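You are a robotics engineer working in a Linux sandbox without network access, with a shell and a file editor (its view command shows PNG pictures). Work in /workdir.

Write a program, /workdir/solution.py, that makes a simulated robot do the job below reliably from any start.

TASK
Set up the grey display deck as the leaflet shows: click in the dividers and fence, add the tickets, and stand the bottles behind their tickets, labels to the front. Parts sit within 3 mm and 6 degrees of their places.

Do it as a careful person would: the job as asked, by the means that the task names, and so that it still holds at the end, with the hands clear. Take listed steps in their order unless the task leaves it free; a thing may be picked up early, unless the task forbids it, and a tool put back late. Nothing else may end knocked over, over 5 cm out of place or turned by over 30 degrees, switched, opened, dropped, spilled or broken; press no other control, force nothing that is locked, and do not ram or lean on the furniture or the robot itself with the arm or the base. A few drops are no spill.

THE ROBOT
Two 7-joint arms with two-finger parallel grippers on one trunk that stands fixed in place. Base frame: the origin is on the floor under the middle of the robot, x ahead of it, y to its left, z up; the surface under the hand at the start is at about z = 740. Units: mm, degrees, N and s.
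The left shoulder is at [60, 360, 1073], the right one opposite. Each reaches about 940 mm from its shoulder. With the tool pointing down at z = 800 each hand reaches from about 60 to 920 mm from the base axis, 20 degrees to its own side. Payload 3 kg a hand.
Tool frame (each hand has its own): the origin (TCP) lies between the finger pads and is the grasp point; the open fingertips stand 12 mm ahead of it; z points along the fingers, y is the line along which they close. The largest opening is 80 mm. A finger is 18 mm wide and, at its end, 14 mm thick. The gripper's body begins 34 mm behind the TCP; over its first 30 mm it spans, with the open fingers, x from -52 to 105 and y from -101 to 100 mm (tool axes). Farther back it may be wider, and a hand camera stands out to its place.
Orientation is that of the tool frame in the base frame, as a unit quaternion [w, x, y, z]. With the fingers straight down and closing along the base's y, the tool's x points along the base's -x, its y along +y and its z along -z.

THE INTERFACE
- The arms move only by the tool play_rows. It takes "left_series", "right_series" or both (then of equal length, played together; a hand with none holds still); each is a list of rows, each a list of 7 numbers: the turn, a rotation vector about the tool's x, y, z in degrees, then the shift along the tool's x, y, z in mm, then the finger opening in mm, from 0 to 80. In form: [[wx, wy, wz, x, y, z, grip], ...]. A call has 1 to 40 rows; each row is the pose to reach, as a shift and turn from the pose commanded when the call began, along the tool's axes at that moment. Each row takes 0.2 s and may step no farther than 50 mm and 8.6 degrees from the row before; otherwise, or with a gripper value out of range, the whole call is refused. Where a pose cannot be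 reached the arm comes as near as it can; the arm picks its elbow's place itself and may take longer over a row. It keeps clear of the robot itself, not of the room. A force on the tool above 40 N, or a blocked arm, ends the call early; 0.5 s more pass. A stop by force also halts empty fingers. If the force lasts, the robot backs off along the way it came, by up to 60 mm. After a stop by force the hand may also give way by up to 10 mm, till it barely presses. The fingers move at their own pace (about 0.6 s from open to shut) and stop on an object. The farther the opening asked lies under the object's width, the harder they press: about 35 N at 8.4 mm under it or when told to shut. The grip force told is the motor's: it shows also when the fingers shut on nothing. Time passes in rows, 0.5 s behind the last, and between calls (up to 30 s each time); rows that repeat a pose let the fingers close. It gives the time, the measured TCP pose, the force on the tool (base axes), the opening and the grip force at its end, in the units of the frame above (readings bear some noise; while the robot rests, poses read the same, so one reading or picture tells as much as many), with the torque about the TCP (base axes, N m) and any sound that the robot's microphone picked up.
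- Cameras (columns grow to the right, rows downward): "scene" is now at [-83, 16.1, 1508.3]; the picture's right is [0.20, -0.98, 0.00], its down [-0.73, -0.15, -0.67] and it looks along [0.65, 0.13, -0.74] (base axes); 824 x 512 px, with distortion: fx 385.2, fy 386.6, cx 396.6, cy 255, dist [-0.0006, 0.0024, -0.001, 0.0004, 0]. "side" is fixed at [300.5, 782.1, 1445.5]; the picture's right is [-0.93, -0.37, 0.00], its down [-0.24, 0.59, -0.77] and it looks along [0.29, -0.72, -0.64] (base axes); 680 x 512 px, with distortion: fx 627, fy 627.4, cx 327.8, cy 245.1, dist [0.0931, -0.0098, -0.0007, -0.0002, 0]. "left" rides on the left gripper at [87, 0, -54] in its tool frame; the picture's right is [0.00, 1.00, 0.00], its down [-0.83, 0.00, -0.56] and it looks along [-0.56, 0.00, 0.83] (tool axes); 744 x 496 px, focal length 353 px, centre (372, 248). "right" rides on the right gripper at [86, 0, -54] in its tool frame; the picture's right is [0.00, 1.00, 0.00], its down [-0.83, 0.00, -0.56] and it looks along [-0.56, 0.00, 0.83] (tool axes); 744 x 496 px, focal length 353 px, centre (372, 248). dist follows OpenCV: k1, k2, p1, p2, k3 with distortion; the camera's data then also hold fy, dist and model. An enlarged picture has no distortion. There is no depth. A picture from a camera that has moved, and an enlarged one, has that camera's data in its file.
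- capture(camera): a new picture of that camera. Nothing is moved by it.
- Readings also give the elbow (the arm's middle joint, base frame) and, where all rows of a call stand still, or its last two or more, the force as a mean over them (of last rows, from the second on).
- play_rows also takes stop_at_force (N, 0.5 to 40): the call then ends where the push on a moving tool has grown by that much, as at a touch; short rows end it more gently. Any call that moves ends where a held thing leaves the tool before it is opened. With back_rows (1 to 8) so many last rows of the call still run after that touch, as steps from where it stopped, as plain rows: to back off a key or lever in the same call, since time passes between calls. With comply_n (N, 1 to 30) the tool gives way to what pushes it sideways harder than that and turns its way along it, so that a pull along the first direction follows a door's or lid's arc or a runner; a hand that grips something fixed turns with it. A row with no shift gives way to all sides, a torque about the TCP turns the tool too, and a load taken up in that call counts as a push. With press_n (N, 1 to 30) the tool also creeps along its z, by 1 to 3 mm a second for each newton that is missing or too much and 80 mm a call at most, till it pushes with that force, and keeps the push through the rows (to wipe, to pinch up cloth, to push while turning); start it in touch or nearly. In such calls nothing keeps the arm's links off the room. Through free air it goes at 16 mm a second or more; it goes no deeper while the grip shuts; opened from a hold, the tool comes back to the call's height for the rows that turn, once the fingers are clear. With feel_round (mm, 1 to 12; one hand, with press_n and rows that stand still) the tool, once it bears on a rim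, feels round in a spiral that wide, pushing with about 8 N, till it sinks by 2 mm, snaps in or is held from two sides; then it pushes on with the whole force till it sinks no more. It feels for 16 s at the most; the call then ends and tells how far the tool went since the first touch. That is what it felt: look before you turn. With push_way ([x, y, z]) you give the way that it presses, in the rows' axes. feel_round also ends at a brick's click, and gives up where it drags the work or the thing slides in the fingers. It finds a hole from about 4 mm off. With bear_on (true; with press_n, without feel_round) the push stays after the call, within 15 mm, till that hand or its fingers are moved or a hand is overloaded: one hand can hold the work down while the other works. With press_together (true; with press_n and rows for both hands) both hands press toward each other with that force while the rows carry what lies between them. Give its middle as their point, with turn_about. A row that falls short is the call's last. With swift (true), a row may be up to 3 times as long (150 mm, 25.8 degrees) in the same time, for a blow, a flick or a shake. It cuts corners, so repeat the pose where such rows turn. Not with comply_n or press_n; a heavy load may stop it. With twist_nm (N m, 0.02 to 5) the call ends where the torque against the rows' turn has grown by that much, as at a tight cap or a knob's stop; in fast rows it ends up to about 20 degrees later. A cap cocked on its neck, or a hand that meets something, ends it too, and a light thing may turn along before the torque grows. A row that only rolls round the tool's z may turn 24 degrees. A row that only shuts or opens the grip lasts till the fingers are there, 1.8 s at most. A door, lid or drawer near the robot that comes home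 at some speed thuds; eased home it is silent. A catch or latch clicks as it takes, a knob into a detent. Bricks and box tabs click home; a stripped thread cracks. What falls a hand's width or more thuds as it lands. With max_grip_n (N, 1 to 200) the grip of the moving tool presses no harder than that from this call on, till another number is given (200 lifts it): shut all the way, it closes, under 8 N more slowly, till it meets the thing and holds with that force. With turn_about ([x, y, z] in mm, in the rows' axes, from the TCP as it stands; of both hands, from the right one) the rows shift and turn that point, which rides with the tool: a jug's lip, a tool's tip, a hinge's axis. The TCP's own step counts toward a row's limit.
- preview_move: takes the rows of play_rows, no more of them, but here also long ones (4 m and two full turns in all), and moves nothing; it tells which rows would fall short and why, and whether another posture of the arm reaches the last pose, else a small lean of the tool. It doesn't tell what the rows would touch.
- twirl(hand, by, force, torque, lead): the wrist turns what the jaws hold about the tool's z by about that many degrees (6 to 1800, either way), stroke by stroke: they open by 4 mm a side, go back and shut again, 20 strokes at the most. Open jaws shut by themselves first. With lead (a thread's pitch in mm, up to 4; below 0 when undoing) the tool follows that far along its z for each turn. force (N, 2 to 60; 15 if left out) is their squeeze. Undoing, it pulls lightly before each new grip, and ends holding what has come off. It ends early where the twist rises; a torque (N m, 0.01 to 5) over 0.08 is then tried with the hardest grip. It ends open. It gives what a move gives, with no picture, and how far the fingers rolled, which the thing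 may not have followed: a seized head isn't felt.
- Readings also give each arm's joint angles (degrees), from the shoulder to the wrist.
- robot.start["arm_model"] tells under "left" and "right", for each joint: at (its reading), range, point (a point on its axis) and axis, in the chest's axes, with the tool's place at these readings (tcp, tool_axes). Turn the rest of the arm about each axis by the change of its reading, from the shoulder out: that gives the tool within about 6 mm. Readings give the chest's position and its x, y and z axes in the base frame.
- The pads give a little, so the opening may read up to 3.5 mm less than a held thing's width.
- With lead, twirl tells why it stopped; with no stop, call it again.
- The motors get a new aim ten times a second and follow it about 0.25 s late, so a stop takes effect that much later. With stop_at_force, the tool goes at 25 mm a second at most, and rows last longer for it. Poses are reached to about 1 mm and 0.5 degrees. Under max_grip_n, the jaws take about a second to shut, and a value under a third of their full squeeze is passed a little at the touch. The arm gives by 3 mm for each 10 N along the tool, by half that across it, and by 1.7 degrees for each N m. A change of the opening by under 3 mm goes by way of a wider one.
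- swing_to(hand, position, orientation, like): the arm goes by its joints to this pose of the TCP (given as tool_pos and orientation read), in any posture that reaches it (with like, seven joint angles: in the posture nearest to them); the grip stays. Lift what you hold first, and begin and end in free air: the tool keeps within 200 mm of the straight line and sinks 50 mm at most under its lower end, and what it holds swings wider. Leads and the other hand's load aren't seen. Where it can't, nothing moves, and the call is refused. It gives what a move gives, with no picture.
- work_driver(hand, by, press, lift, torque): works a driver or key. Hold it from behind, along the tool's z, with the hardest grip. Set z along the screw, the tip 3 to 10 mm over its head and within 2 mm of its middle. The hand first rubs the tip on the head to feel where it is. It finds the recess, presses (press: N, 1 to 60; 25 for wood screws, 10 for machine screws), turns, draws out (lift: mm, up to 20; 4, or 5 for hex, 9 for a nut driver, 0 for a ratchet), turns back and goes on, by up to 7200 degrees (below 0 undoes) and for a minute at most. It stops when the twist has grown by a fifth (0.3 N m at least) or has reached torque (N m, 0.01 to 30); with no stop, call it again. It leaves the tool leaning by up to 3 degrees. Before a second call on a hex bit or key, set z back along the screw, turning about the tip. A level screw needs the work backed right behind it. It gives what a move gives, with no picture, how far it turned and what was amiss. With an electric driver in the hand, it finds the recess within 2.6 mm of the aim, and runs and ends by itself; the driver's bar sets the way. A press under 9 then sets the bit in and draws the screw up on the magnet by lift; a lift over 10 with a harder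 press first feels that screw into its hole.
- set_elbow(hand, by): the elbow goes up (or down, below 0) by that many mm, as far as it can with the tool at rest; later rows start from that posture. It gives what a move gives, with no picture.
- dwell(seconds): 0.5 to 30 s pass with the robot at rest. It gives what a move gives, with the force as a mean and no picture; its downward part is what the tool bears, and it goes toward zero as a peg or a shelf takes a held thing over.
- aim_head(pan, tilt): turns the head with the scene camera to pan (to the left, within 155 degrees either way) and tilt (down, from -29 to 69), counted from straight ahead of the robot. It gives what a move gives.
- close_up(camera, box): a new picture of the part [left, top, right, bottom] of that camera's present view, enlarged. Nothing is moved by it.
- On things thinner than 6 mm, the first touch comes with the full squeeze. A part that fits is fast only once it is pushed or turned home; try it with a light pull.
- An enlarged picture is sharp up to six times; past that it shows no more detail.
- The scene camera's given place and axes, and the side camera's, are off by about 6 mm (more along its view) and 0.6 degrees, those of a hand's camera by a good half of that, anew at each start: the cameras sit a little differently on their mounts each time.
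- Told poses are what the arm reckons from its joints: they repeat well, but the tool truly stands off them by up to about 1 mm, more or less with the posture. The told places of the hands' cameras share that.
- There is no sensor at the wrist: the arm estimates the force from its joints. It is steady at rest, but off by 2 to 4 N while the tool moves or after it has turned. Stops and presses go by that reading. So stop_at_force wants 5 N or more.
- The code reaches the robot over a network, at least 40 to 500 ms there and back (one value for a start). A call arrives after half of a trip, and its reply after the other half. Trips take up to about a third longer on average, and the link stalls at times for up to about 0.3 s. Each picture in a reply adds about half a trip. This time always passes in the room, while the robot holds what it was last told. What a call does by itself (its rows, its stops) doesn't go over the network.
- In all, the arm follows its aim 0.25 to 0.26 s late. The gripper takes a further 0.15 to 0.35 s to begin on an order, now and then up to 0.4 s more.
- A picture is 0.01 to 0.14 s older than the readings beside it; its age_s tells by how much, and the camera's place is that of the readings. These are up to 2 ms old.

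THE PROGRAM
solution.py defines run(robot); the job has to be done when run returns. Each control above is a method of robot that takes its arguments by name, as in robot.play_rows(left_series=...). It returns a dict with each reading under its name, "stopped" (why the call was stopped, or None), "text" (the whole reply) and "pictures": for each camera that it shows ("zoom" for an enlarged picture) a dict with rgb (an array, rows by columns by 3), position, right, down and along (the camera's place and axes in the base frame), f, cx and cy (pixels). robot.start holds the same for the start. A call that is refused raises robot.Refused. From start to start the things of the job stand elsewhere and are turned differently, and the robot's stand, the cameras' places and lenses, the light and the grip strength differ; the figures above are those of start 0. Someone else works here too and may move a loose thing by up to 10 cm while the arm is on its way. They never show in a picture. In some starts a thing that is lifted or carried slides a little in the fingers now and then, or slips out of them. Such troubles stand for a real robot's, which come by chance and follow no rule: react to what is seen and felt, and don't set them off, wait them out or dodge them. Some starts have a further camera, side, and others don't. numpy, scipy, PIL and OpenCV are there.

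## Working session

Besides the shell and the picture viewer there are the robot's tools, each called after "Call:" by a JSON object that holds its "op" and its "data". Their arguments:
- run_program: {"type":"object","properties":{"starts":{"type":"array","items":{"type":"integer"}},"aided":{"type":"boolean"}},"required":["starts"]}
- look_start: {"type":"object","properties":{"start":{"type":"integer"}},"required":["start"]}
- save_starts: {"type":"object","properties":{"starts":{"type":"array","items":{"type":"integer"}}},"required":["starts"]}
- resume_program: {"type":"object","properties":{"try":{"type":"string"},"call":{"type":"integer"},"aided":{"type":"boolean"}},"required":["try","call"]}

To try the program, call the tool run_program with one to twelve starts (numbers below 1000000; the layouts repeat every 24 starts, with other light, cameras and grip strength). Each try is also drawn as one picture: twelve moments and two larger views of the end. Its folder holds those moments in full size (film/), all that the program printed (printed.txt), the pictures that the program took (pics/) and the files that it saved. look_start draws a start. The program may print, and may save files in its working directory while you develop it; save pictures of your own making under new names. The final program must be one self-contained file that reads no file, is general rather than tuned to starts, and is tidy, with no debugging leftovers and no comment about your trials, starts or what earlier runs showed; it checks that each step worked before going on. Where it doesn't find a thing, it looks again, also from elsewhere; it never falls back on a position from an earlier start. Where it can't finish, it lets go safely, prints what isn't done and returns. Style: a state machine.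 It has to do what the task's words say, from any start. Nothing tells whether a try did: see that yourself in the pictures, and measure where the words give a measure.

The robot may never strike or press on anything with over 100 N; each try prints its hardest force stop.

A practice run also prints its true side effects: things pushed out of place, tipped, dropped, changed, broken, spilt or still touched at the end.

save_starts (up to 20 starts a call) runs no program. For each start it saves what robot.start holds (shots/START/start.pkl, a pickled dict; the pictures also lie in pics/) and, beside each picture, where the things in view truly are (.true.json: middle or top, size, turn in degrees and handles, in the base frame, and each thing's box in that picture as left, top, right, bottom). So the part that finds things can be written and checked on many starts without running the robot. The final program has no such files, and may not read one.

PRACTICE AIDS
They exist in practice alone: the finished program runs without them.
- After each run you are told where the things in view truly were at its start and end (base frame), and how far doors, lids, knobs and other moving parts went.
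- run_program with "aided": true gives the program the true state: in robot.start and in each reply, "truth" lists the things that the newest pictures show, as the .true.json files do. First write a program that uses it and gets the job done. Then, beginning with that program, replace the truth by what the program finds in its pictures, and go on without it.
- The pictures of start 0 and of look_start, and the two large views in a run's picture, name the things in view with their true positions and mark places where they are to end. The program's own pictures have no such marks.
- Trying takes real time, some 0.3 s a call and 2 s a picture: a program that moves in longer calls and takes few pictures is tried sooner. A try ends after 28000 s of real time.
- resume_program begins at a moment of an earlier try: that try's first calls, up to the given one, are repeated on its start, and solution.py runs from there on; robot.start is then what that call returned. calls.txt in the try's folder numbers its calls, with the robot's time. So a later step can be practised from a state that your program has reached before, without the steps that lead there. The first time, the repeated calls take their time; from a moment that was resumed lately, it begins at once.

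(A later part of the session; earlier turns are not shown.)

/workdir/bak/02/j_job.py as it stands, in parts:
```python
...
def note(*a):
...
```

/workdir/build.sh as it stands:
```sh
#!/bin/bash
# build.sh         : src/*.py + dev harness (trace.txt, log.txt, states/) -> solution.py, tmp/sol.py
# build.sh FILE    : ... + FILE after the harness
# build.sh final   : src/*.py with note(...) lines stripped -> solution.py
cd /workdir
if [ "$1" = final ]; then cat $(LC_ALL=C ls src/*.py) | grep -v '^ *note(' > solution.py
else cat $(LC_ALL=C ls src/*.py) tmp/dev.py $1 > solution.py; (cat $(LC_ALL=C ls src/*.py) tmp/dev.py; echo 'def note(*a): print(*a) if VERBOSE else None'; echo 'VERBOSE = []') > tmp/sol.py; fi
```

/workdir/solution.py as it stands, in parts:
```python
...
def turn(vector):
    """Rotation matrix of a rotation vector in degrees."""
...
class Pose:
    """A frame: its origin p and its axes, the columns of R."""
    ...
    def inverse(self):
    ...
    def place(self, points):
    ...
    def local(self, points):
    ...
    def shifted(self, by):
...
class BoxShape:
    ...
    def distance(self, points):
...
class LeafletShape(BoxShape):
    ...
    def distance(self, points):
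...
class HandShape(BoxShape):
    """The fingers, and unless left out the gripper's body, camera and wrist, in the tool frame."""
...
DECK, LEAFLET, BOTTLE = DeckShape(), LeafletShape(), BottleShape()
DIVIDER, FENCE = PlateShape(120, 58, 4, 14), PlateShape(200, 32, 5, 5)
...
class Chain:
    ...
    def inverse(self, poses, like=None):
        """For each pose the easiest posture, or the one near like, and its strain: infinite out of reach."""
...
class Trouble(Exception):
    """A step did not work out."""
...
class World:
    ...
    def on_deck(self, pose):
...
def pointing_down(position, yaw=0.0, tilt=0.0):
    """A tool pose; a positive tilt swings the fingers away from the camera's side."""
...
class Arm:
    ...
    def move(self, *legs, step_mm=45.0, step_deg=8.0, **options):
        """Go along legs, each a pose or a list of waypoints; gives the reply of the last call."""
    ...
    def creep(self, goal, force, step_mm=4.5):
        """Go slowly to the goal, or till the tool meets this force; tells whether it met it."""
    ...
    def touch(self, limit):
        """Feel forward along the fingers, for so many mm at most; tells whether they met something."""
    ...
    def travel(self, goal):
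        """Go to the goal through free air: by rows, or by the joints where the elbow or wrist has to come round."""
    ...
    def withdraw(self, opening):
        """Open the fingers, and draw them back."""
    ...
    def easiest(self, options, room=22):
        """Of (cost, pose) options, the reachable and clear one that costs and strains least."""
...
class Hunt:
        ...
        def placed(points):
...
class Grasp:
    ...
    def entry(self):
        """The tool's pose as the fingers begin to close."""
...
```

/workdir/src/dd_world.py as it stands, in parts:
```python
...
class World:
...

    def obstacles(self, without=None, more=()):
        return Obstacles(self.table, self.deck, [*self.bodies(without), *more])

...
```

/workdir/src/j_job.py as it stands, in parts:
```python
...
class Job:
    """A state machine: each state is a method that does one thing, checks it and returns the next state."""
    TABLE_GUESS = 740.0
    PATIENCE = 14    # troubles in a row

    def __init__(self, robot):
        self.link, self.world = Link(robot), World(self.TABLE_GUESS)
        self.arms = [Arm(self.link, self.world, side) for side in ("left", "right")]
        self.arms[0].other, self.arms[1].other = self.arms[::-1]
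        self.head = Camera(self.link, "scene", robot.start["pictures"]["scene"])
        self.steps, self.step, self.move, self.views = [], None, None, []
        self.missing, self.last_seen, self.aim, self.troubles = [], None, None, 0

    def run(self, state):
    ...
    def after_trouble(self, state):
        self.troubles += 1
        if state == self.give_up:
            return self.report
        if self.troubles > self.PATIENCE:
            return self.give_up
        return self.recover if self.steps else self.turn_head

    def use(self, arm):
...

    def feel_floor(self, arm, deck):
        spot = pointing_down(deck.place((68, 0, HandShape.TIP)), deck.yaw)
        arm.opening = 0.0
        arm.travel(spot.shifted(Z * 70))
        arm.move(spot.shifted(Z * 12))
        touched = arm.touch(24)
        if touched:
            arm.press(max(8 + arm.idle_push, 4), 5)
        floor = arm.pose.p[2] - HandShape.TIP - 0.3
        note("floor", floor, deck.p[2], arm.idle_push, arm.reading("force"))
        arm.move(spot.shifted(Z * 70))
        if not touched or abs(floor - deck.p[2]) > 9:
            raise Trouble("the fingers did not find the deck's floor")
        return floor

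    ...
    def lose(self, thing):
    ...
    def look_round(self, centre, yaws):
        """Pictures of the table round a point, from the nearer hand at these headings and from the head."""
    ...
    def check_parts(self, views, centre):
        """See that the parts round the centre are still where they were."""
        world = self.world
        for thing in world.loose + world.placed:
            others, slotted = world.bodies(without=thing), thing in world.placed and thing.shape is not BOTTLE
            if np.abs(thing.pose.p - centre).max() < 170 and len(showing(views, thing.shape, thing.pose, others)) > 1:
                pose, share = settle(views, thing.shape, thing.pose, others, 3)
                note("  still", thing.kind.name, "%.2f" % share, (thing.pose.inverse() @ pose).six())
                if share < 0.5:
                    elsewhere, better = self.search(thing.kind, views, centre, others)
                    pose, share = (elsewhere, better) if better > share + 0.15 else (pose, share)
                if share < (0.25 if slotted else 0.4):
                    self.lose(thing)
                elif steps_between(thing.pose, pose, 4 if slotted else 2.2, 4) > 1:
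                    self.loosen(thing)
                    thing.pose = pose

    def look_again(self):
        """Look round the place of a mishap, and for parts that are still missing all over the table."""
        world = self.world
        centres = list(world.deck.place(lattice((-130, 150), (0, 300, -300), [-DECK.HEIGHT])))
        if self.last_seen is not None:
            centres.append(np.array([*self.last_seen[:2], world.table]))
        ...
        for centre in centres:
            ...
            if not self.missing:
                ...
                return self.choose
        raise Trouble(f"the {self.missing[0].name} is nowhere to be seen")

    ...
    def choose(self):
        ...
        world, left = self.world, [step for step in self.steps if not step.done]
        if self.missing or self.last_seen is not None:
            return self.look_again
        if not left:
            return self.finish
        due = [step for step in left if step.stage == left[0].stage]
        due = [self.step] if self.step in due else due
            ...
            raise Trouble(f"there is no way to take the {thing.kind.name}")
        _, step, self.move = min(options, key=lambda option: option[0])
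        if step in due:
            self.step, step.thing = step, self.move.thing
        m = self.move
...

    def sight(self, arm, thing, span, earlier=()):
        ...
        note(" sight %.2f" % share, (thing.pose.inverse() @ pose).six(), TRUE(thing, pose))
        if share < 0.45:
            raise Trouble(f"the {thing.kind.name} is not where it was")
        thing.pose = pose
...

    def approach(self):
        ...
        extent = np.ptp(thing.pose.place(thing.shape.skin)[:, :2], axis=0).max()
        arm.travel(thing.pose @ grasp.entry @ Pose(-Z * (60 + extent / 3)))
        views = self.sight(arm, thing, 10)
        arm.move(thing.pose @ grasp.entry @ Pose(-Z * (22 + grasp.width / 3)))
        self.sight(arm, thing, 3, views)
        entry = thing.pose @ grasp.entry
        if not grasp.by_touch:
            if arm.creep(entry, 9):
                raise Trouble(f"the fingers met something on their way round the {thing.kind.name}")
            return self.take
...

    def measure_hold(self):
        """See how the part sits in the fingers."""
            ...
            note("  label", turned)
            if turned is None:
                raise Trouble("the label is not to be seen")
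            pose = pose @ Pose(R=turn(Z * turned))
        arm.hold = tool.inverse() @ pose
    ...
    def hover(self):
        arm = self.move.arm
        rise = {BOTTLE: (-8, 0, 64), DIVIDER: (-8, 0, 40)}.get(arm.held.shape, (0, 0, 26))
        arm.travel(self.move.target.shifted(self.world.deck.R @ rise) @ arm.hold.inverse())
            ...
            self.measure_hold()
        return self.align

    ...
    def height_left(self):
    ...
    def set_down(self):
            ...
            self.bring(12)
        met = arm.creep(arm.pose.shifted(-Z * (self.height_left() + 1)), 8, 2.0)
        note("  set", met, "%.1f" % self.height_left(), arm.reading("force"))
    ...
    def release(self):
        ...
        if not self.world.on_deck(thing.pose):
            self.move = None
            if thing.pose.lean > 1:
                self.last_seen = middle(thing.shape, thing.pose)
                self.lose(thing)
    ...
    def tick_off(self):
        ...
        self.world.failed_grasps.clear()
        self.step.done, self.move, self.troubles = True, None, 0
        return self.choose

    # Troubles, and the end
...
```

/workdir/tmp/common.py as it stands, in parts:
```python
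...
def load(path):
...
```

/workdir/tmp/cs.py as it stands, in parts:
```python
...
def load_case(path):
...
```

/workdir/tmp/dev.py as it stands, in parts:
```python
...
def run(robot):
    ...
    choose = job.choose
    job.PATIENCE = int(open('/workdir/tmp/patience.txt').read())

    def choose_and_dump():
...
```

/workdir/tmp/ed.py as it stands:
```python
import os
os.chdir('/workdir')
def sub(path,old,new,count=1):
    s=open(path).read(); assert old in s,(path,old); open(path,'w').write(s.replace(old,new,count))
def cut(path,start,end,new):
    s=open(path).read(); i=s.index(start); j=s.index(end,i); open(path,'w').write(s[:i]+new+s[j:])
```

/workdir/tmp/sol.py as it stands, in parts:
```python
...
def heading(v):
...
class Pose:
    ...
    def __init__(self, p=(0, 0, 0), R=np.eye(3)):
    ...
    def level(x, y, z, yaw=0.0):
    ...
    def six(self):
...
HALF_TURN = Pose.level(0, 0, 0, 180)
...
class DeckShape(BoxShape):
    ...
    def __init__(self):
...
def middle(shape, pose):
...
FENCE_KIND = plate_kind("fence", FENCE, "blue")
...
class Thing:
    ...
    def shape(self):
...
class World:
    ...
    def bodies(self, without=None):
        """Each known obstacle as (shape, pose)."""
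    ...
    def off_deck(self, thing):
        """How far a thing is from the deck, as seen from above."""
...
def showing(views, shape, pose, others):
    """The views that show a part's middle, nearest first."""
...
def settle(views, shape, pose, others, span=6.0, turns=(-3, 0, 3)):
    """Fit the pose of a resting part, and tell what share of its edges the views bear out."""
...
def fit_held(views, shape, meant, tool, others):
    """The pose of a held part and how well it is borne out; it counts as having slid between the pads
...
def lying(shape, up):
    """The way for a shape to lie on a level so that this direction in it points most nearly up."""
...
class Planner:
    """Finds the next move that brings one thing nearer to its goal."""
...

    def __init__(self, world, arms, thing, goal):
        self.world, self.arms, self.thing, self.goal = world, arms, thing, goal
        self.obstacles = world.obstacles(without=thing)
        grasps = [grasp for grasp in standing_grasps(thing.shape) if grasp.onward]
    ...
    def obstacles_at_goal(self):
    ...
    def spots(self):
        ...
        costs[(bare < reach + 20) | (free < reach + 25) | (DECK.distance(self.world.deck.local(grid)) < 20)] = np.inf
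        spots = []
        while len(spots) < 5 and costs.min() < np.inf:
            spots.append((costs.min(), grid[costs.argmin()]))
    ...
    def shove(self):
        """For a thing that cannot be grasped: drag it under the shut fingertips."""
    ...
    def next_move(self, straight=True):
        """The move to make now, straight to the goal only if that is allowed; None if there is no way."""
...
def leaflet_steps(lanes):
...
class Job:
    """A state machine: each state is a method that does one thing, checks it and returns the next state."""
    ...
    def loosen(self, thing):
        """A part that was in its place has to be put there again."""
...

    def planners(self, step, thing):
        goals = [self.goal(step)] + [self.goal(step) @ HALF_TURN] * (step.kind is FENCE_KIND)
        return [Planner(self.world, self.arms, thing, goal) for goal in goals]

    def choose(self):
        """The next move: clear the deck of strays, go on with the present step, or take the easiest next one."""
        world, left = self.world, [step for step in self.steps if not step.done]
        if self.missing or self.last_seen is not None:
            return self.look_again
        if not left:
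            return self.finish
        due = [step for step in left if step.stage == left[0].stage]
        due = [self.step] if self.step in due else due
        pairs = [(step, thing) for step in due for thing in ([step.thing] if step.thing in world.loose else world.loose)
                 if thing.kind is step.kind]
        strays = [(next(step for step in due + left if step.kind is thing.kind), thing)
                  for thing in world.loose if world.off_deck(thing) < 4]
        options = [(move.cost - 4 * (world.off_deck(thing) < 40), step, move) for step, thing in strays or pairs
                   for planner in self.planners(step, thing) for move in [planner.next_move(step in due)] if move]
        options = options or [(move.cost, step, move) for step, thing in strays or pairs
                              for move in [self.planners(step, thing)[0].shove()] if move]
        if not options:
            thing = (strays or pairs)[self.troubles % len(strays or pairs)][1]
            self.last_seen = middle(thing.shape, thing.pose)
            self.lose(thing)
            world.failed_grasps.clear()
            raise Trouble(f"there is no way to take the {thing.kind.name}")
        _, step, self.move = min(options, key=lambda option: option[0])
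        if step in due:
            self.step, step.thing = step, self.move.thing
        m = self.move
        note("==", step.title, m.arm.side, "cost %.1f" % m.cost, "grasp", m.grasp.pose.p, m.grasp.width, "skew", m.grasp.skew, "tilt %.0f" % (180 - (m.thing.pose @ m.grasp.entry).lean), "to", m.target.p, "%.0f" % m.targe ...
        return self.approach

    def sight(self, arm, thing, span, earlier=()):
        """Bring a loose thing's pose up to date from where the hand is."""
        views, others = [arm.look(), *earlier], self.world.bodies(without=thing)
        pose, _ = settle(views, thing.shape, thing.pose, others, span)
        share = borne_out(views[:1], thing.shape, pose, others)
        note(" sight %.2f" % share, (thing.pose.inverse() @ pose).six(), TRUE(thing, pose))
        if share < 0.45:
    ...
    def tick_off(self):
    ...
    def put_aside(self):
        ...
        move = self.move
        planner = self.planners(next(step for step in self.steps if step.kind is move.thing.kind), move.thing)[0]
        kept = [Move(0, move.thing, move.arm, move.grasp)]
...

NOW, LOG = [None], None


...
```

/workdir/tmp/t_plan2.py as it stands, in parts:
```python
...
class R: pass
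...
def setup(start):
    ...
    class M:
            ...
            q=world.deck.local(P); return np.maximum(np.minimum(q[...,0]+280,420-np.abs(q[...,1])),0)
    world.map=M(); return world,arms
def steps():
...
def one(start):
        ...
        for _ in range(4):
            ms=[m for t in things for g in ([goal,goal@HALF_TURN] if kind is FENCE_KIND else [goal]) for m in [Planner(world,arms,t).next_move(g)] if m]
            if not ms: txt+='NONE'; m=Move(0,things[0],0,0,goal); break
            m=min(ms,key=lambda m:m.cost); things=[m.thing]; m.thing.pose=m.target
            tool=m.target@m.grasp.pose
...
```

```bash
cd /workdir && sed -n 68,95p src/g_search.py; cat > tmp/e1.py <<'EOF'
from ed import *
J='src/j_job.py'
sub(J,'''    PATIENCE = 14    # troubles in a row
''','''    PATIENCE = 14    # troubles, and moves, in a row that finish no step
    TIME = 3600.0    # s for the whole job
''')
sub(J,'''        self.missing, self.last_seen, self.aim, self.troubles = [], None, None, 0
''','''        self.missing, self.last_seen, self.aim = [], None, None
        self.troubles, self.moves, self.disturbed = 0, 0, False
''')
sub(J,'''        if self.troubles > self.PATIENCE:
            return self.give_up
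        return self.recover if self.steps else self.turn_head
''','''        if self.worn_out():
            return self.give_up
        return self.recover if self.steps else self.turn_head

    def worn_out(self):
        return max(self.troubles, self.moves) > self.PATIENCE or self.link.readings["time_s"] > self.TIME
''')
cut(J,'    def feel_floor(','        if touched:','''    def feel_floor(self, arm, deck):
        """The height of the deck's floor, which pictures tell only roughly."""
        low, high = sorted((deck.p[2], self.TABLE_GUESS + DECK.HEIGHT))
        spot = pointing_down((*deck.place((68, 0, 0))[:2], high + HandShape.TIP), deck.yaw)
        arm.opening = 0.0
        arm.travel(spot.shifted(Z * 70))
        arm.move(spot.shifted(Z * 12))
        touched = arm.touch(24) or arm.touch(24)
''')
sub(J,'''if not touched or abs(floor - deck.p[2]) > 9:''','''if not touched or not low - 12 < floor < high + 9:''')
sub(J,'''        raise Trouble(f"the {self.missing[0].name} is nowhere to be seen")''','''        self.troubles += 3
        raise Trouble(f"the {self.missing[0].name} is nowhere to be seen")''')
sub(J,'''        if self.missing or self.last_seen is not None:
            return self.look_again
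        if not left:
            return self.finish
''','''        if not left and not self.disturbed:
            return self.finish
        if self.worn_out():
            return self.give_up
        if self.missing or self.last_seen is not None:
            return self.look_again
        if not left:
            return self.review
''')
sub(J,'''        _, step, self.move = min(options, key=lambda option: option[0])
''','''        _, step, self.move = min(options, key=lambda option: option[0])
        self.moves += 1
''')
sub(J,'''        if share < 0.45:
            raise Trouble(f"the {thing.kind.name} is not where it was")''','''        if share < (0.4 if thing.shape is BOTTLE else 0.45):
            raise Trouble(f"the {thing.kind.name} is not where it was")''')
sub(J,'''        arm.travel(thing.pose @ grasp.entry @ Pose(-Z * (60 + extent / 3)))
''','''        entry = thing.pose @ grasp.entry
        overs = [entry @ Pose(-Z * (60 + extent / 3)), entry @ Pose(-Z * 60), entry.shifted(Z * 70)]
        arm.travel(arm.easiest([(9 * rank, over) for rank, over in enumerate(overs)], room=1) or overs[-1])
''')
sub(J,'''        self.troubles += 1
        self.lose(thing)
        return self.look_again if self.troubles <= self.PATIENCE else self.give_up
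''','''        self.lose(thing)
        return self.look_again
''')
sub(J,'''    def measure_hold(self):''','''    def measure_hold(self, label_needed=False):''')
sub(J,'''            if turned is None:
                raise Trouble("the label is not to be seen")
            pose = pose @ Pose(R=turn(Z * turned))''','''            if turned is None and label_needed:
                raise Trouble("the label is not to be seen")
            pose = pose @ Pose(R=turn(Z * (turned or 0)))''')
cut(J,'        rise = {BOTTLE: (-8, 0, 64)','        return self.align','''        rises = {BOTTLE: [(-8, 0, 64), (0, 0, 110)], DIVIDER: [(-8, 0, 40), (0, 0, 40)]}.get(arm.held.shape, [(0, 0, 26)])
        tools = [self.move.target.shifted(self.world.deck.R @ rise) @ arm.hold.inverse() for rise in rises]
        arm.travel(arm.easiest([(9 * rank, tool) for rank, tool in enumerate(tools)], room=4) or tools[-1])
        if arm.held.shape in (BOTTLE, FENCE):
            self.measure_hold(label_needed=True)
''')
sub(J,'''        met = arm.creep(arm.pose.shifted(-Z * (self.height_left() + 1)), 8, 2.0)''','''        beyond = 1 if self.world.on_deck(self.move.target) else 6
        met = arm.creep(arm.pose.shifted(-Z * (self.height_left() + beyond)), 8, 2.0)''')
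sub(J,'''        self.step.done, self.move, self.troubles = True, None, 0
        return self.choose
''','''        self.step.done, self.move, self.troubles, self.moves = True, None, 0, 0
        return self.choose

    def review(self):
        """After a mishap near the deck, a last look at all that has been placed."""
        centre = self.world.deck.place((70, 0, -DECK.HEIGHT))
        self.check_parts(self.look_round(centre, (-60, 0, 60)), centre)
        self.disturbed = False
        return self.choose
''')
sub(J,'''        self.move = None
        self.lose(thing)
        arm.withdraw(move.grasp.opening)''','''        self.disturbed |= bool(self.world.placed) and DECK.distance(self.world.deck.local(self.last_seen) * (1, 1, 0)) < 120
        self.move = None
        self.lose(thing)
        arm.withdraw(move.grasp.opening)''')
EOF
cd tmp && python3 e1.py && cd .. && ./build.sh && python3 -c "import ast;ast.parse(open('solution.py').read())"
```

```text
            found.append((best[row, column], Pose.level(x, y, self.level, best_yaw[row, column])))
            cv2.circle(best, (int(column), int(row)), int(max(reach / 2, 22) / self.CELL), -1, -1)
        return found


def showing(views, shape, pose, others):
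    """The views that show a part's middle, nearest first."""
    centre = middle(shape, pose)[None]
    views = [view for view in views if view.holds(view.project(centre), 0) and not view.hidden(centre, others)]
    return sorted(views, key=lambda view: -view.scale(centre[0]))


def settle(views, shape, pose, others, span=6.0, turns=(-3, 0, 3)):
    """Fit the pose of a resting part, and tell what share of its edges the views bear out."""
    views = showing(views, shape, pose, others)[:7] or views[:len(views) == 1]
    if not views:
        return pose, 0.0
    pose = slide(views, shape, pose, span, 1.5, turns, others)[0]
    freedom = np.abs(np.array([[4, 4, 0.5], [0, 0, 3]]) @ pose.R).ravel()
    return refine(views, shape, pose, np.where(freedom > 0.3, freedom, 0), others)


def borne_out(views, shape, pose, others):
    """The share of a part's edges that the views show at this pose, or less if one of its ends is missing."""
    matches = [Match(view, shape, pose, 1.2, others) for view in views]
    low, high = shape.bounds
    axis = (high - low).argmax()
    expected = np.concatenate([m.expected[:, axis] for m in matches])
```

```bash
cd /workdir/tmp && cat > t_slot.py <<'EOF'
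from cs import *
import sol,sys
for f in sys.argv[1:]:
    c,views,w=load_case(f); out=[]
    for t in w.placed:
        if t.shape is BOTTLE: continue
        others=w.bodies(without=t); vs=showing(views,t.shape,t.pose,others)
        if np.abs(t.pose.p-c['centre']).max()<170 and len(vs)>1:
            p0,s0=settle(views,t.shape,t.pose,others,3)
            p,s=fit_held(vs,t.shape,t.pose,t.pose@pointing_down(Z),others)
            d=(t.pose.inverse()@p).six()
            out.append('%s %.2f/%.2f[%.1f %.1f %.1f]'%(t.kind.name[0],s0,s,d[0],d[2],d[4]))
    if out: print(f[-24:],*out,flush=True)
EOF
python3 t_slot.py $(ls ../runs/022_start23/cases/*.pkl | sort -V | awk 'NR%2==0' | tail -22) ../runs/022_start23/cases/{1594,1612,1650}.pkl 2>&1 | cut -c1-220
```

```text
2_start23/cases/1102.pkl d 0.91/0.93[-0.0 -0.2 0.6] d 0.92/0.91[0.5 -0.5 0.0] f 0.91/0.94[-0.0 0.3 0.0] r 0.90/0.90[-0.5 0.1 0.3] w 0.76/0.81[0.5 0.1 -0.1] p 0.92/0.92[0.2 0.2 -0.0]
2_start23/cases/1121.pkl r 0.81/0.82[-0.4 0.8 -0.0] w 0.87/0.87[0.4 1.3 -0.1] p 0.86/0.87[-0.0 0.8 0.2]
2_start23/cases/1158.pkl d 0.94/0.88[1.1 0.3 0.0] d 0.87/0.89[0.9 -0.3 -0.2] f 0.83/0.92[0.4 0.3 0.0] w 0.79/0.80[0.6 0.1 -0.3] p 0.89/0.89[0.3 0.3 -0.2]
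2_start23/cases/1232.pkl d 0.86/0.92[0.2 2.3 0.3] d 0.86/0.86[0.5 -0.2 -0.0] f 0.91/0.92[-0.1 0.2 0.1] r 0.92/0.93[-0.5 0.1 -0.0] w 0.82/0.82[0.5 -0.1 0.0] p 0.86/0.86[0.1 0.2 0.1]
2_start23/cases/1250.pkl r 0.85/0.84[-0.4 0.7 0.0] w 0.87/0.89[0.4 0.4 -0.1] p 0.86/0.87[0.0 1.0 0.3]
2_start23/cases/1286.pkl d 0.93/0.92[0.9 -0.2 -0.4] d 0.86/0.85[0.7 -0.0 -0.1] f 0.88/0.92[0.4 0.3 -0.0] w 0.76/0.80[0.7 0.1 -0.3] p 0.86/0.87[0.3 0.2 -0.0]
2_start23/cases/1361.pkl d 0.85/0.86[0.3 0.5 0.2] d 0.86/0.87[0.5 0.6 -0.1] f 0.86/0.89[0.6 0.4 0.1] r 0.89/0.89[-0.5 0.1 0.1] w 0.78/0.84[0.6 -0.0 -0.2] p 0.90/0.91[0.2 0.3 0.1]
2_start23/cases/1379.pkl r 0.79/0.80[-0.6 0.7 0.3] w 0.82/0.85[-0.0 0.2 0.5] p 0.88/0.88[-0.1 0.7 0.1]
2_start23/cases/1415.pkl d 0.85/0.85[0.1 -0.3 -0.0] d 0.87/0.91[0.6 -0.1 0.0] f 0.89/0.92[0.2 0.5 0.0] w 0.85/0.83[0.6 0.4 -0.0] p 0.95/0.95[0.1 0.4 0.1]
2_start23/cases/1594.pkl d 0.86/0.89[0.2 1.1 -0.2] d 0.75/0.76[-1.2 -1.4 -2.3] f 0.87/0.90[0.4 0.4 0.0] r 0.90/0.89[-0.5 0.2 0.5] w 0.74/0.79[0.7 0.1 -0.0] p 0.53/0.81[0.9 7.1 -15.2]
2_start23/cases/1612.pkl r 0.79/0.84[-0.4 0.6 0.1] w 0.80/0.85[0.3 0.4 0.2] p 0.59/0.81[1.8 7.2 -16.5]
2_start23/cases/1650.pkl d 0.91/0.93[0.7 0.2 -0.0] f 0.82/0.93[-0.1 0.3 0.1] w 0.80/0.78[0.7 0.6 -0.1] p 0.56/0.83[1.7 7.0 -16.4]
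2_start23/cases/1594.pkl d 0.86/0.89[0.2 1.1 -0.2] d 0.75/0.76[-1.2 -1.4 -2.3] f 0.87/0.90[0.4 0.4 0.0] r 0.90/0.89[-0.5 0.2 0.5] w 0.74/0.79[0.7 0.1 -0.0] p 0.53/0.81[0.9 7.1 -15.2]
2_start23/cases/1612.pkl r 0.79/0.84[-0.4 0.6 0.1] w 0.80/0.85[0.3 0.4 0.2] p 0.59/0.81[1.8 7.2 -16.5]
2_start23/cases/1650.pkl d 0.91/0.93[0.7 0.2 -0.0] f 0.82/0.93[-0.1 0.3 0.1] w 0.80/0.78[0.7 0.6 -0.1] p 0.56/0.83[1.7 7.0 -16.4]
```

```bash
cd /workdir/tmp && cat > e2.py <<'EOF'
from ed import *
J='src/j_job.py'
sub(J,'''                note("  still", thing.kind.name, "%.2f" % share, (thing.pose.inverse() @ pose).six())
''','''                if slotted and share < 0.72:
                    risen, better = fit_held(views, thing.shape, thing.pose, thing.pose @ pointing_down(Z), others)
                    pose, share = (risen, better) if better > share + 0.1 else (pose, share)
                note("  still", thing.kind.name, "%.2f" % share, (thing.pose.inverse() @ pose).six())
''')
sub('tmp/t_plan2.py',"world.map=M(); return world,arms","world.map=M(); arms[0].other,arms[1].other=arms[::-1]; return world,arms")
sub('tmp/t_plan2.py',"Planner(world,arms,t).next_move(g)","Planner(world,arms,t,g).next_move()")
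sub('tmp/t_plan2.py',"m=min(ms,key=lambda m:m.cost); things=[m.thing]; m.thing.pose=m.target","m=min(ms,key=lambda m:m.cost); things=[m.thing]; m.thing.pose=m.target; txt+='~'*(m.target.lean>1)")
EOF
python3 e2.py && cd .. && ./build.sh && cd tmp && timeout 560 python3 t_plan2.py $(seq 0 23) 2>&1 | sort -n | cut -c1-210
```

```text
0 [588.  50.] 30s d:R1 d:R1 f:R1 p:R2 w:L2 r:R4 r:L2 w:R4(t78)L0 p:L4(t78)L1 r:L6(t85)R0 w:L5(t70)L0 p:L3(t78)L0
1 [588.   0.] 22s d:R1 d:R0 f:R1 p:R3 w:L2 r:R2 r:L4(t7) w:R4(t78)L1 p:L3(t78)L1 r:~L7(t11)L4(t78)R0 w:L3(t78)R0 p:L3(t78)L0
2 [638. 100.] 16s d:L2(t9) d:R2(t9) f:R2 p:L2 w:L2 r:L2 r:L3 w:R4(t78)L1 p:L4(t78)L1 r:L7(t70)R1 w:L3(t78)L1 p:L4(t78)L0
3 [638. 150.] 21s d:L1 d:L2(t9) f:R5(t9) p:L2 w:L2 r:L4 r:L1 w:L4(t70)L1 p:L4(t78)L1 r:L9(t85)L1 w:R4(t78)L0 p:L3(t78)L0
4 [588.  50.] 19s d:L1 d:R0 f:R1 p:R2 w:L2 r:R2 r:L2 w:L4(t70)L1 p:L4(t70)L1 r:L8(t85)R0 w:L3(t78)L1 p:L4(t85)L1
5 [638. 100.] 17s d:L3(t19) d:R2(t9) f:R3 p:L2 w:L2 r:L2 r:L3 w:R4(t78)L1 p:L4(t78)L1 r:~L14(t5)L3(t70)R1 w:L3(t78)L1 p:L3(t78)L0
6 [638. 100.] 25s d:L2(t9) d:R2(t9) f:R4(t9) p:L2 w:L2 r:R2 r:L3 w:R4(t78)L1 p:L4(t78)L1 r:L6(t85)R1 w:L6(t78)L1 p:L4(t85)L1
7 [638. 100.] 28s d:L2(t9) d:R2(t9) f:R2 p:L2 w:L3 r:R2 r:L3 w:R4(t78)L1 p:L5(t78)L1 r:~L14(t5)L3(t70)R1 w:L6(t78)L1 p:L4(t85)L1
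8 [638.  50.] 18s d:L2(t9) d:R2(t9) f:R2 p:L2 w:L2 r:R5 r:L5(t7) w:R5(t78)L1 p:L5(t78)L1 r:L5(t78)R0 w:L3(t78)L1 p:L3(t78)L0
9 [588.  50.] 23s d:L1 d:R0 f:R1 p:R3R1R1R1 w:R2 r:R4 r:L2 w:L4(t70)L1 p:L4(t70)L1 r:L8(t85)R0 w:R4(t78)R1 p:L4(t85)L1
10 [638. -50.] 23s d:R1 d:R1 f:R1 p:L2 w:R2 r:R2 r:L6R0 w:R4(t78)R2 p:L5(t78)L2(t7) r:L14(t85)R0 w:L4(t78)R1 p:L4(t85)L1
11 [588. 100.] 25s d:L0 d:R1 f:R1 p:L2 w:R2 r:R2 r:L2 w:R4(t78)L0 p:L4(t78)L1 r:~L9(t5)L4(t78)R0 w:L3(t78)L1 p:L3(t78)L1
12 [588.   0.] 18s d:R1 d:R0 f:R1 p:R2 w:R2 r:R2 r:L4(t7) w:R4(t78)L1 p:L4(t78)L1 r:L7(t85)R0 w:L3(t78)L1 p:L3(t78)L1
13 [638.   0.] 17s d:L2(t9) d:R1 f:R1 p:L2 w:L2 r:L4(t9) r:L6R1 w:R5(t78)L2(t7) p:L4(t70)L1 r:L6(t78)R0 w:L4(t78)R1 p:L4(t85)L1
14 [688.  50.] 16s d:R5(t19)(x30) d:R3(t19) f:R4(t9) p:L2 w:L2 r:L2 r:L9(t11)R3(t16) w:L6(t78)L3(t16) p:L5(t78)L2(t7) r:L10(t78)L2(t7) w:R4(t78)L1 p:L4(t85)L1
15 [588.  50.] 20s d:R1 d:R0 f:R1 p:R4 w:L2 r:R2 r:L2 w:R4(t78)L0 p:L5(t70)L1 r:L7(t85)R0 w:L5(t70)R1 p:L3(t85)L1
16 [588.  50.] 26s d:L0 d:R0 f:R1 p:R2 w:L2 r:R2 r:L2 w:L4(t70)L1 p:L3(t78)L1 r:~L9(t5)L3(t70)L0 w:R4(t78)L0 p:L3(t78)L1
17 [588. 100.] 21s d:L0 d:L1(x15) f:R2 p:L2 w:R2 r:R2 r:L0 w:R4(t78)L0 p:L4(t78)L1 r:L5(t78)R0 w:L3(t78)L1 p:L3(t78)L1
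18 [588.  50.] 22s d:R1 d:R0 f:R1 p:R2 w:R2 r:R2 r:L2 w:R4(t78)L0 p:L4(t70)L1 r:~L8(t11)L4(t78)R0 w:L4(t78)R0 p:L4(t85)L1
19 [588. 150.] 26s d:L0 d:R2(t9) f:R2 p:L2 w:L2 r:L2 r:L2 w:R4(t78)L0 p:L4(t78)L1 r:L5(t78)R0 w:L6(t78)L1 p:L4(t85)L1
20 [588. 100.] 20s d:L0 d:R1 f:R1 p:R2 w:R2 r:R2 r:L2 w:R4(t78)L0 p:L4(t78)L1 r:L7(t85)R0 w:L4(t78)L1 p:L4(t85)L1
21 [588. 100.] 22s d:L0 d:R1 f:R1 p:L2 w:R2 r:R2 r:L2 w:R4(t78)L0 p:L4(t78)L1 r:~L10(t11)L4(t78)R0 w:L3(t78)L0 p:L4(t85)L1
22 [588.   0.] 25s d:R1 d:R0 f:R2 p:R4 w:L2 r:R2 r:L4(t7) w:R4(t78)R1 p:L4(t70)L1 r:L6(t85)R0 w:L3(t78)L1 p:L3(t78)L1
23 [588.  50.] 24s d:L1 d:R0 f:R1 p:R2 w:L2 r:R2 r:L2 w:R4(t78)L0 p:L4(t78)L1 r:L5(t78)R0 w:L3(t78)L0 p:L3(t78)L1
```

```bash
cd /workdir/tmp && cat > t9.py <<'EOF'
from t_plan2 import *
world,arms=setup(9)
S=steps()
for kind,goal in S[:3]:
    t=[t for t in world.loose if t.kind is kind][0]; t.pose=world.deck@goal; world.loose.remove(t); world.placed.append(t)
kind,goal=S[3]; t=[t for t in world.loose if t.kind is kind][0]
print(world.deck.six())
for x in world.loose: print(x.kind.name, world.deck.local(middle(x.shape,x.pose)).round(), round(x.pose.yaw))
for _ in range(3):
    pl=Planner(world,arms,t,world.deck@goal); print(pl.blocked,len(pl.lasts),pl.obstacles_at_goal(),[(m.arm.side,round(m.cost,1),m.grasp.pose.p,round(m.grasp.pose.yaw)) for m in pl.lasts[:4]])
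    m=pl.next_move(); print(m.cost,m.arm.side,m.target.six()); t.pose=m.target
EOF
python3 t9.py
```

```text
[588.  50. 758.   0.   0.   0.]
pine ticket [-42.  -8.   1.] -98
pine bottle [ 37. 186.   4.] -94
pine bottle [ -2. 367.   5.] -88
whitener ticket [-28. -69.   1.] 149
whitener bottle [ 48. 275.   4.] -84
whitener bottle [ -98. -194.    4.] 151
rose ticket [-25.  87.   1.] 136
rose bottle [244. 308.   5.] -2
rose bottle [167. 185.  53.] -50
True 2 False [('left', 0, array([ 0.,  0., 30.]), 180), ('right', 0, array([ 0.,  0., 30.]), 180)]
2.8265495422164415 right [ 448.   70.  740.   -0.   -0. -168.]
True 2 False [('left', 0, array([ 0.,  0., 30.]), 180), ('right', 0, array([ 0.,  0., 30.]), 180)]
1.33722709034591 right [448.  70. 740.   0.   0. 120.]
True 2 False [('left', 0, array([ 0.,  0., 30.]), 180), ('right', 0, array([ 0.,  0., 30.]), 180)]
1.3295109675872936 right [448.  70. 740.   0.   0. 120.]
```

```bash
cd /workdir/tmp && cat > e3.py <<'EOF'
from ed import *
J='src/j_job.py'
cut(J,'    def planners(self, step, thing):','    def sight(','''    def planners(self, step, thing):
        goals = [self.goal(step)] + [self.goal(step) @ HALF_TURN] * (step.kind is FENCE_KIND)
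        return [Planner(self.world, self.arms, thing, goal) for goal in goals]

    def step_for(self, thing):
        """The first open step that such a part is for."""
        return min((step for step in self.steps if step.kind is thing.kind), key=lambda step: step.done)

    def choices(self, steps):
        """Each of the steps with each part that it could be done with."""
        loose = self.world.loose
        return [(step, thing) for step in steps for thing in ([step.thing] if step.thing in loose else loose)
                if thing.kind is step.kind]

    def best_move(self, choices, due, strays, dragging=False):
        """The easiest move among the choices and its step, or None; parts near the deck go first."""
        options = [(move.cost - 4 * (self.world.off_deck(thing) < 40), move, step) for step, thing in choices
                   for planner in self.planners(step, thing)[:1 if dragging else 2] if strays or not planner.blocked
                   for move in [planner.shove() if dragging else planner.next_move(step in due)] if move]
        return min(options, key=lambda option: option[0])[1:] if options else None

    def make_room(self, step, thing, stray):
        """A move that takes away what is nearest to a part that cannot be taken, or to its blocked place."""
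        world, blocked = self.world, not stray and all(planner.blocked for planner in self.planners(step, thing))
        crowded = self.goal(step) if blocked else thing.pose

        def gap(other):
            tall = other.shape is BOTTLE and other.pose.lean < 45
            return thing.shape.distance(crowded.local(other.pose.place(other.shape.skin))).min() - 60 * tall
        for other in sorted(world.loose + [other for other in world.placed if other.shape is BOTTLE], key=gap):
            if other is not thing and gap(other) < 40:
                move = Planner(world, self.arms, other, self.goal(self.step_for(other)), crowded.p).next_move(False)
                if move:
                    self.loosen(other)
                    self.hemmed_in = None if blocked else thing
                    return move, None
        return None

    def choose(self):
        """The next move: clear the deck of strays, go on with the present step, or take the easiest next one."""
        world, left = self.world, [step for step in self.steps if not step.done]
        if not left and not self.disturbed:
            return self.finish
        if self.worn_out():
            return self.give_up
        if self.missing or self.last_seen is not None:
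            return self.look_again
        if not left:
            return self.review
        due = [step for step in left if step.stage == left[0].stage]
        strays = [(self.step_for(thing), thing) for thing in world.loose
                  if world.off_deck(thing) < 4 or thing is self.hemmed_in]
        choices, self.hemmed_in = strays or self.choices(due), None
        step, thing = choices[self.troubles % len(choices)]
        chosen = (self.best_move([choice for choice in choices if choice[0] is self.step], due, strays)
                  or self.best_move([choice for choice in choices if choice[0] is not self.step], due, strays)
                  or self.best_move(choices, due, strays, dragging=True)
                  or self.make_room(step, thing, strays))
        if not chosen:
            self.last_seen = middle(thing.shape, thing.pose)
            self.lose(thing)
            world.failed_grasps.clear()
            raise Trouble(f"there is no way to take the {thing.kind.name}")
        self.move, step = chosen
        self.moves += 1
        if step in due:
            self.step, step.thing = step, self.move.thing
        note("==", step.title if step else "ROOM " + self.move.thing.kind.name, DESCRIBE(self.move))
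        return self.approach

''')
sub(J,'''        self.missing, self.last_seen, self.aim = [], None, None
''','''        self.missing, self.last_seen, self.aim, self.hemmed_in = [], None, None, None
''')
sub(J,'''self.planners(next(step for step in self.steps if step.kind is move.thing.kind), move.thing)[0]''','''self.planners(self.step_for(move.thing), move.thing)[0]''')
P='src/i_plan.py'
sub(P,'''    def __init__(self, world, arms, thing, goal):
        self.world, self.arms, self.thing, self.goal = world, arms, thing, goal
''','''    def __init__(self, world, arms, thing, goal, shunned=None):
        self.world, self.arms, self.thing, self.goal = world, arms, thing, goal
        self.shunned = shunned     # a point near which the thing is not to be set down
''')
sub(P,'''        spots = []
        while''','''        if self.shunned is not None:
            costs[np.linalg.norm(grid - self.shunned, axis=1) < 170] = np.inf
        spots = []
        while''')
sub('tmp/dev.py','''NOW, LOG = [None], None
''','''def DESCRIBE(m):
    return " ".join(str(x) for x in (m.arm.side, "cost %.1f" % m.cost, "grasp", m.grasp.pose.p, m.grasp.width, "skew", m.grasp.skew, "tilt %.0f" % (180 - (m.thing.pose @ m.grasp.entry).lean), "to", m.target.p, "%.0f" % m.target.yaw, "relay" * bool(m.relay)))


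NOW, LOG = [None], None
''')
EOF
python3 e3.py && cd .. && ./build.sh && cat > tmp/t_plan3.py <<'EOF'
from t_plan2 import *
import sol
def one(start,lanes=None):
    world,arms=setup(start); s=pickle.load(open(f'/workdir/shots/{start%24}/start.pkl','rb')); r=R(); r.start=s
    job=Job(r); job.world,job.arms=world,arms
    job.steps=leaflet_steps(list(itertools.permutations(('pine','whitener','rose')))[start//24%6]); out=[]; t0=time.time()
    for _ in range(40):
        try: st=job.choose()
        except Trouble as e: out.append('TROUBLE '+str(e)); break
        if st!=job.approach: out.append(st.__name__); break
        m=job.move; txt=m.thing.kind.name[0]+m.thing.kind.name.split()[-1][0]+':%s%.0f'%(m.arm.side[0].upper(),m.cost)+'~'*(m.target.lean>1)
        m.thing.pose=m.target
        if m.target.lean>1:
            flat=lying(m.thing.shape,m.target.R[2]); long=2
            rested=Pose.level(0,0,0,heading(m.target.R[:,long])-heading(flat.R[:,long]))@flat
            m.thing.pose=rested.shifted([*(m.target.p-rested.p)[:2],740])
        if world.on_deck(m.target): job.tick_off(); txt+='!'
        out.append(txt)
    print(start,'%.0fs'%(time.time()-t0),len(out)-1,*out,flush=True)
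if __name__=='__main__': Pool(2).map(one,[int(a) for a in sys.argv[1:]],1)
EOF
cd tmp && timeout 560 python3 t_plan3.py 9 33 10 14 5 2 | cut -c1-250
```

```text
9 39s 19 wt:R3 rt:R4 dd:R0! dd:L1! ff:R1! pt:R3! rt:R2! wt:R2! rb:L2! wb:L4 wb:L1! pb:L4 pb:L1! wb:R3 wb:L0! pb:L4 pb:L1! rb:L8 rb:R0! finish
33 40s 19 wt:R3 rt:R4 dd:R0! dd:L1! ff:R1! pt:R3! rt:R2! wt:R2! rb:L2! wb:R4 wb:R1! pb:L4 pb:L1! wb:L4 wb:R0! pb:L4 pb:L1! rb:L8 rb:L2! finish
14 27s 18 dd:R3! dd:R5! ff:R4! wt:L2! rt:L2! pt:L2! pb:L5 pb:L2! wb:L6 wb:L3! rb:L9 rb:L4! pb:L4 pb:L1! wb:R4 wb:L1! rb:L9 rb:L2! finish
10 42s 18 dd:R0! dd:R1! ff:R1! pt:L2! wt:R2! rt:R2! wb:R4 wb:R1! pb:L5 pb:L2! rb:L6 rb:R1! pb:L4 pb:L1! wb:L3 wb:L1! rb:L14 rb:R0! finish
5 39s 18 dd:R2! dd:L4! ff:R3! pt:L2! rt:L2! wt:L2! rb:L3! pb:L4 pb:L1! wb:L4 wb:L1! pb:L3 pb:L0! wb:R4 wb:L0! rb:L13~ rb:L3 rb:L1! finish
2 33s 17 dd:L2! dd:R2! ff:R2! rt:L2! pt:L2! wt:L2! rb:L3! pb:L5 pb:L1! wb:L4 wb:L1! pb:L3 pb:L0! wb:R4 wb:L0! rb:L6 rb:L0! finish
```

```bash
cd /workdir/tmp && cat > e4.py <<'EOF'
from ed import *
J='src/j_job.py'
sub(J,'''        strays = [(self.step_for(thing), thing) for thing in world.loose
                  if world.off_deck(thing) < 4 or thing is self.hemmed_in]
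''','''        strays = [(self.step_for(thing), thing) for thing in world.loose if world.astray(thing) or thing is self.hemmed_in]
''')
sub('src/dd_world.py','''    def obstacles(self, without=None, more=()):''','''    def astray(self, thing):
        """Whether a loose thing has come down on or against the deck."""
        return self.off_deck(thing) < 4 and (thing.pose.lean > 1 or thing.pose.p[2] > self.table + 5)

    def obstacles(self, without=None, more=()):''')
sub('tmp/dev.py','''    job.PATIENCE = int(open('/workdir/tmp/patience.txt').read())
''','')
sub('tmp/dev.py','> 1700:','> 2100:')
EOF
python3 e4.py && cd .. && ./build.sh && cd tmp && timeout 560 python3 t_plan3.py 9 33 | cut -c1-250
```

```text
9 37s 17 dd:R0! dd:L1! ff:R1! wt:R2! rt:R4! pt:R3! rb:L2! wb:L4 wb:L1! pb:L4 pb:L1! wb:R3 wb:L0! pb:L4 pb:L1! rb:L8 rb:R0! finish
33 40s 17 dd:R0! dd:L1! ff:R1! wt:R2! rt:R4! pt:R3! rb:L2! wb:R4 wb:R1! pb:L4 pb:L1! wb:L4 wb:R0! pb:L4 pb:L1! rb:L8 rb:L2! finish
```

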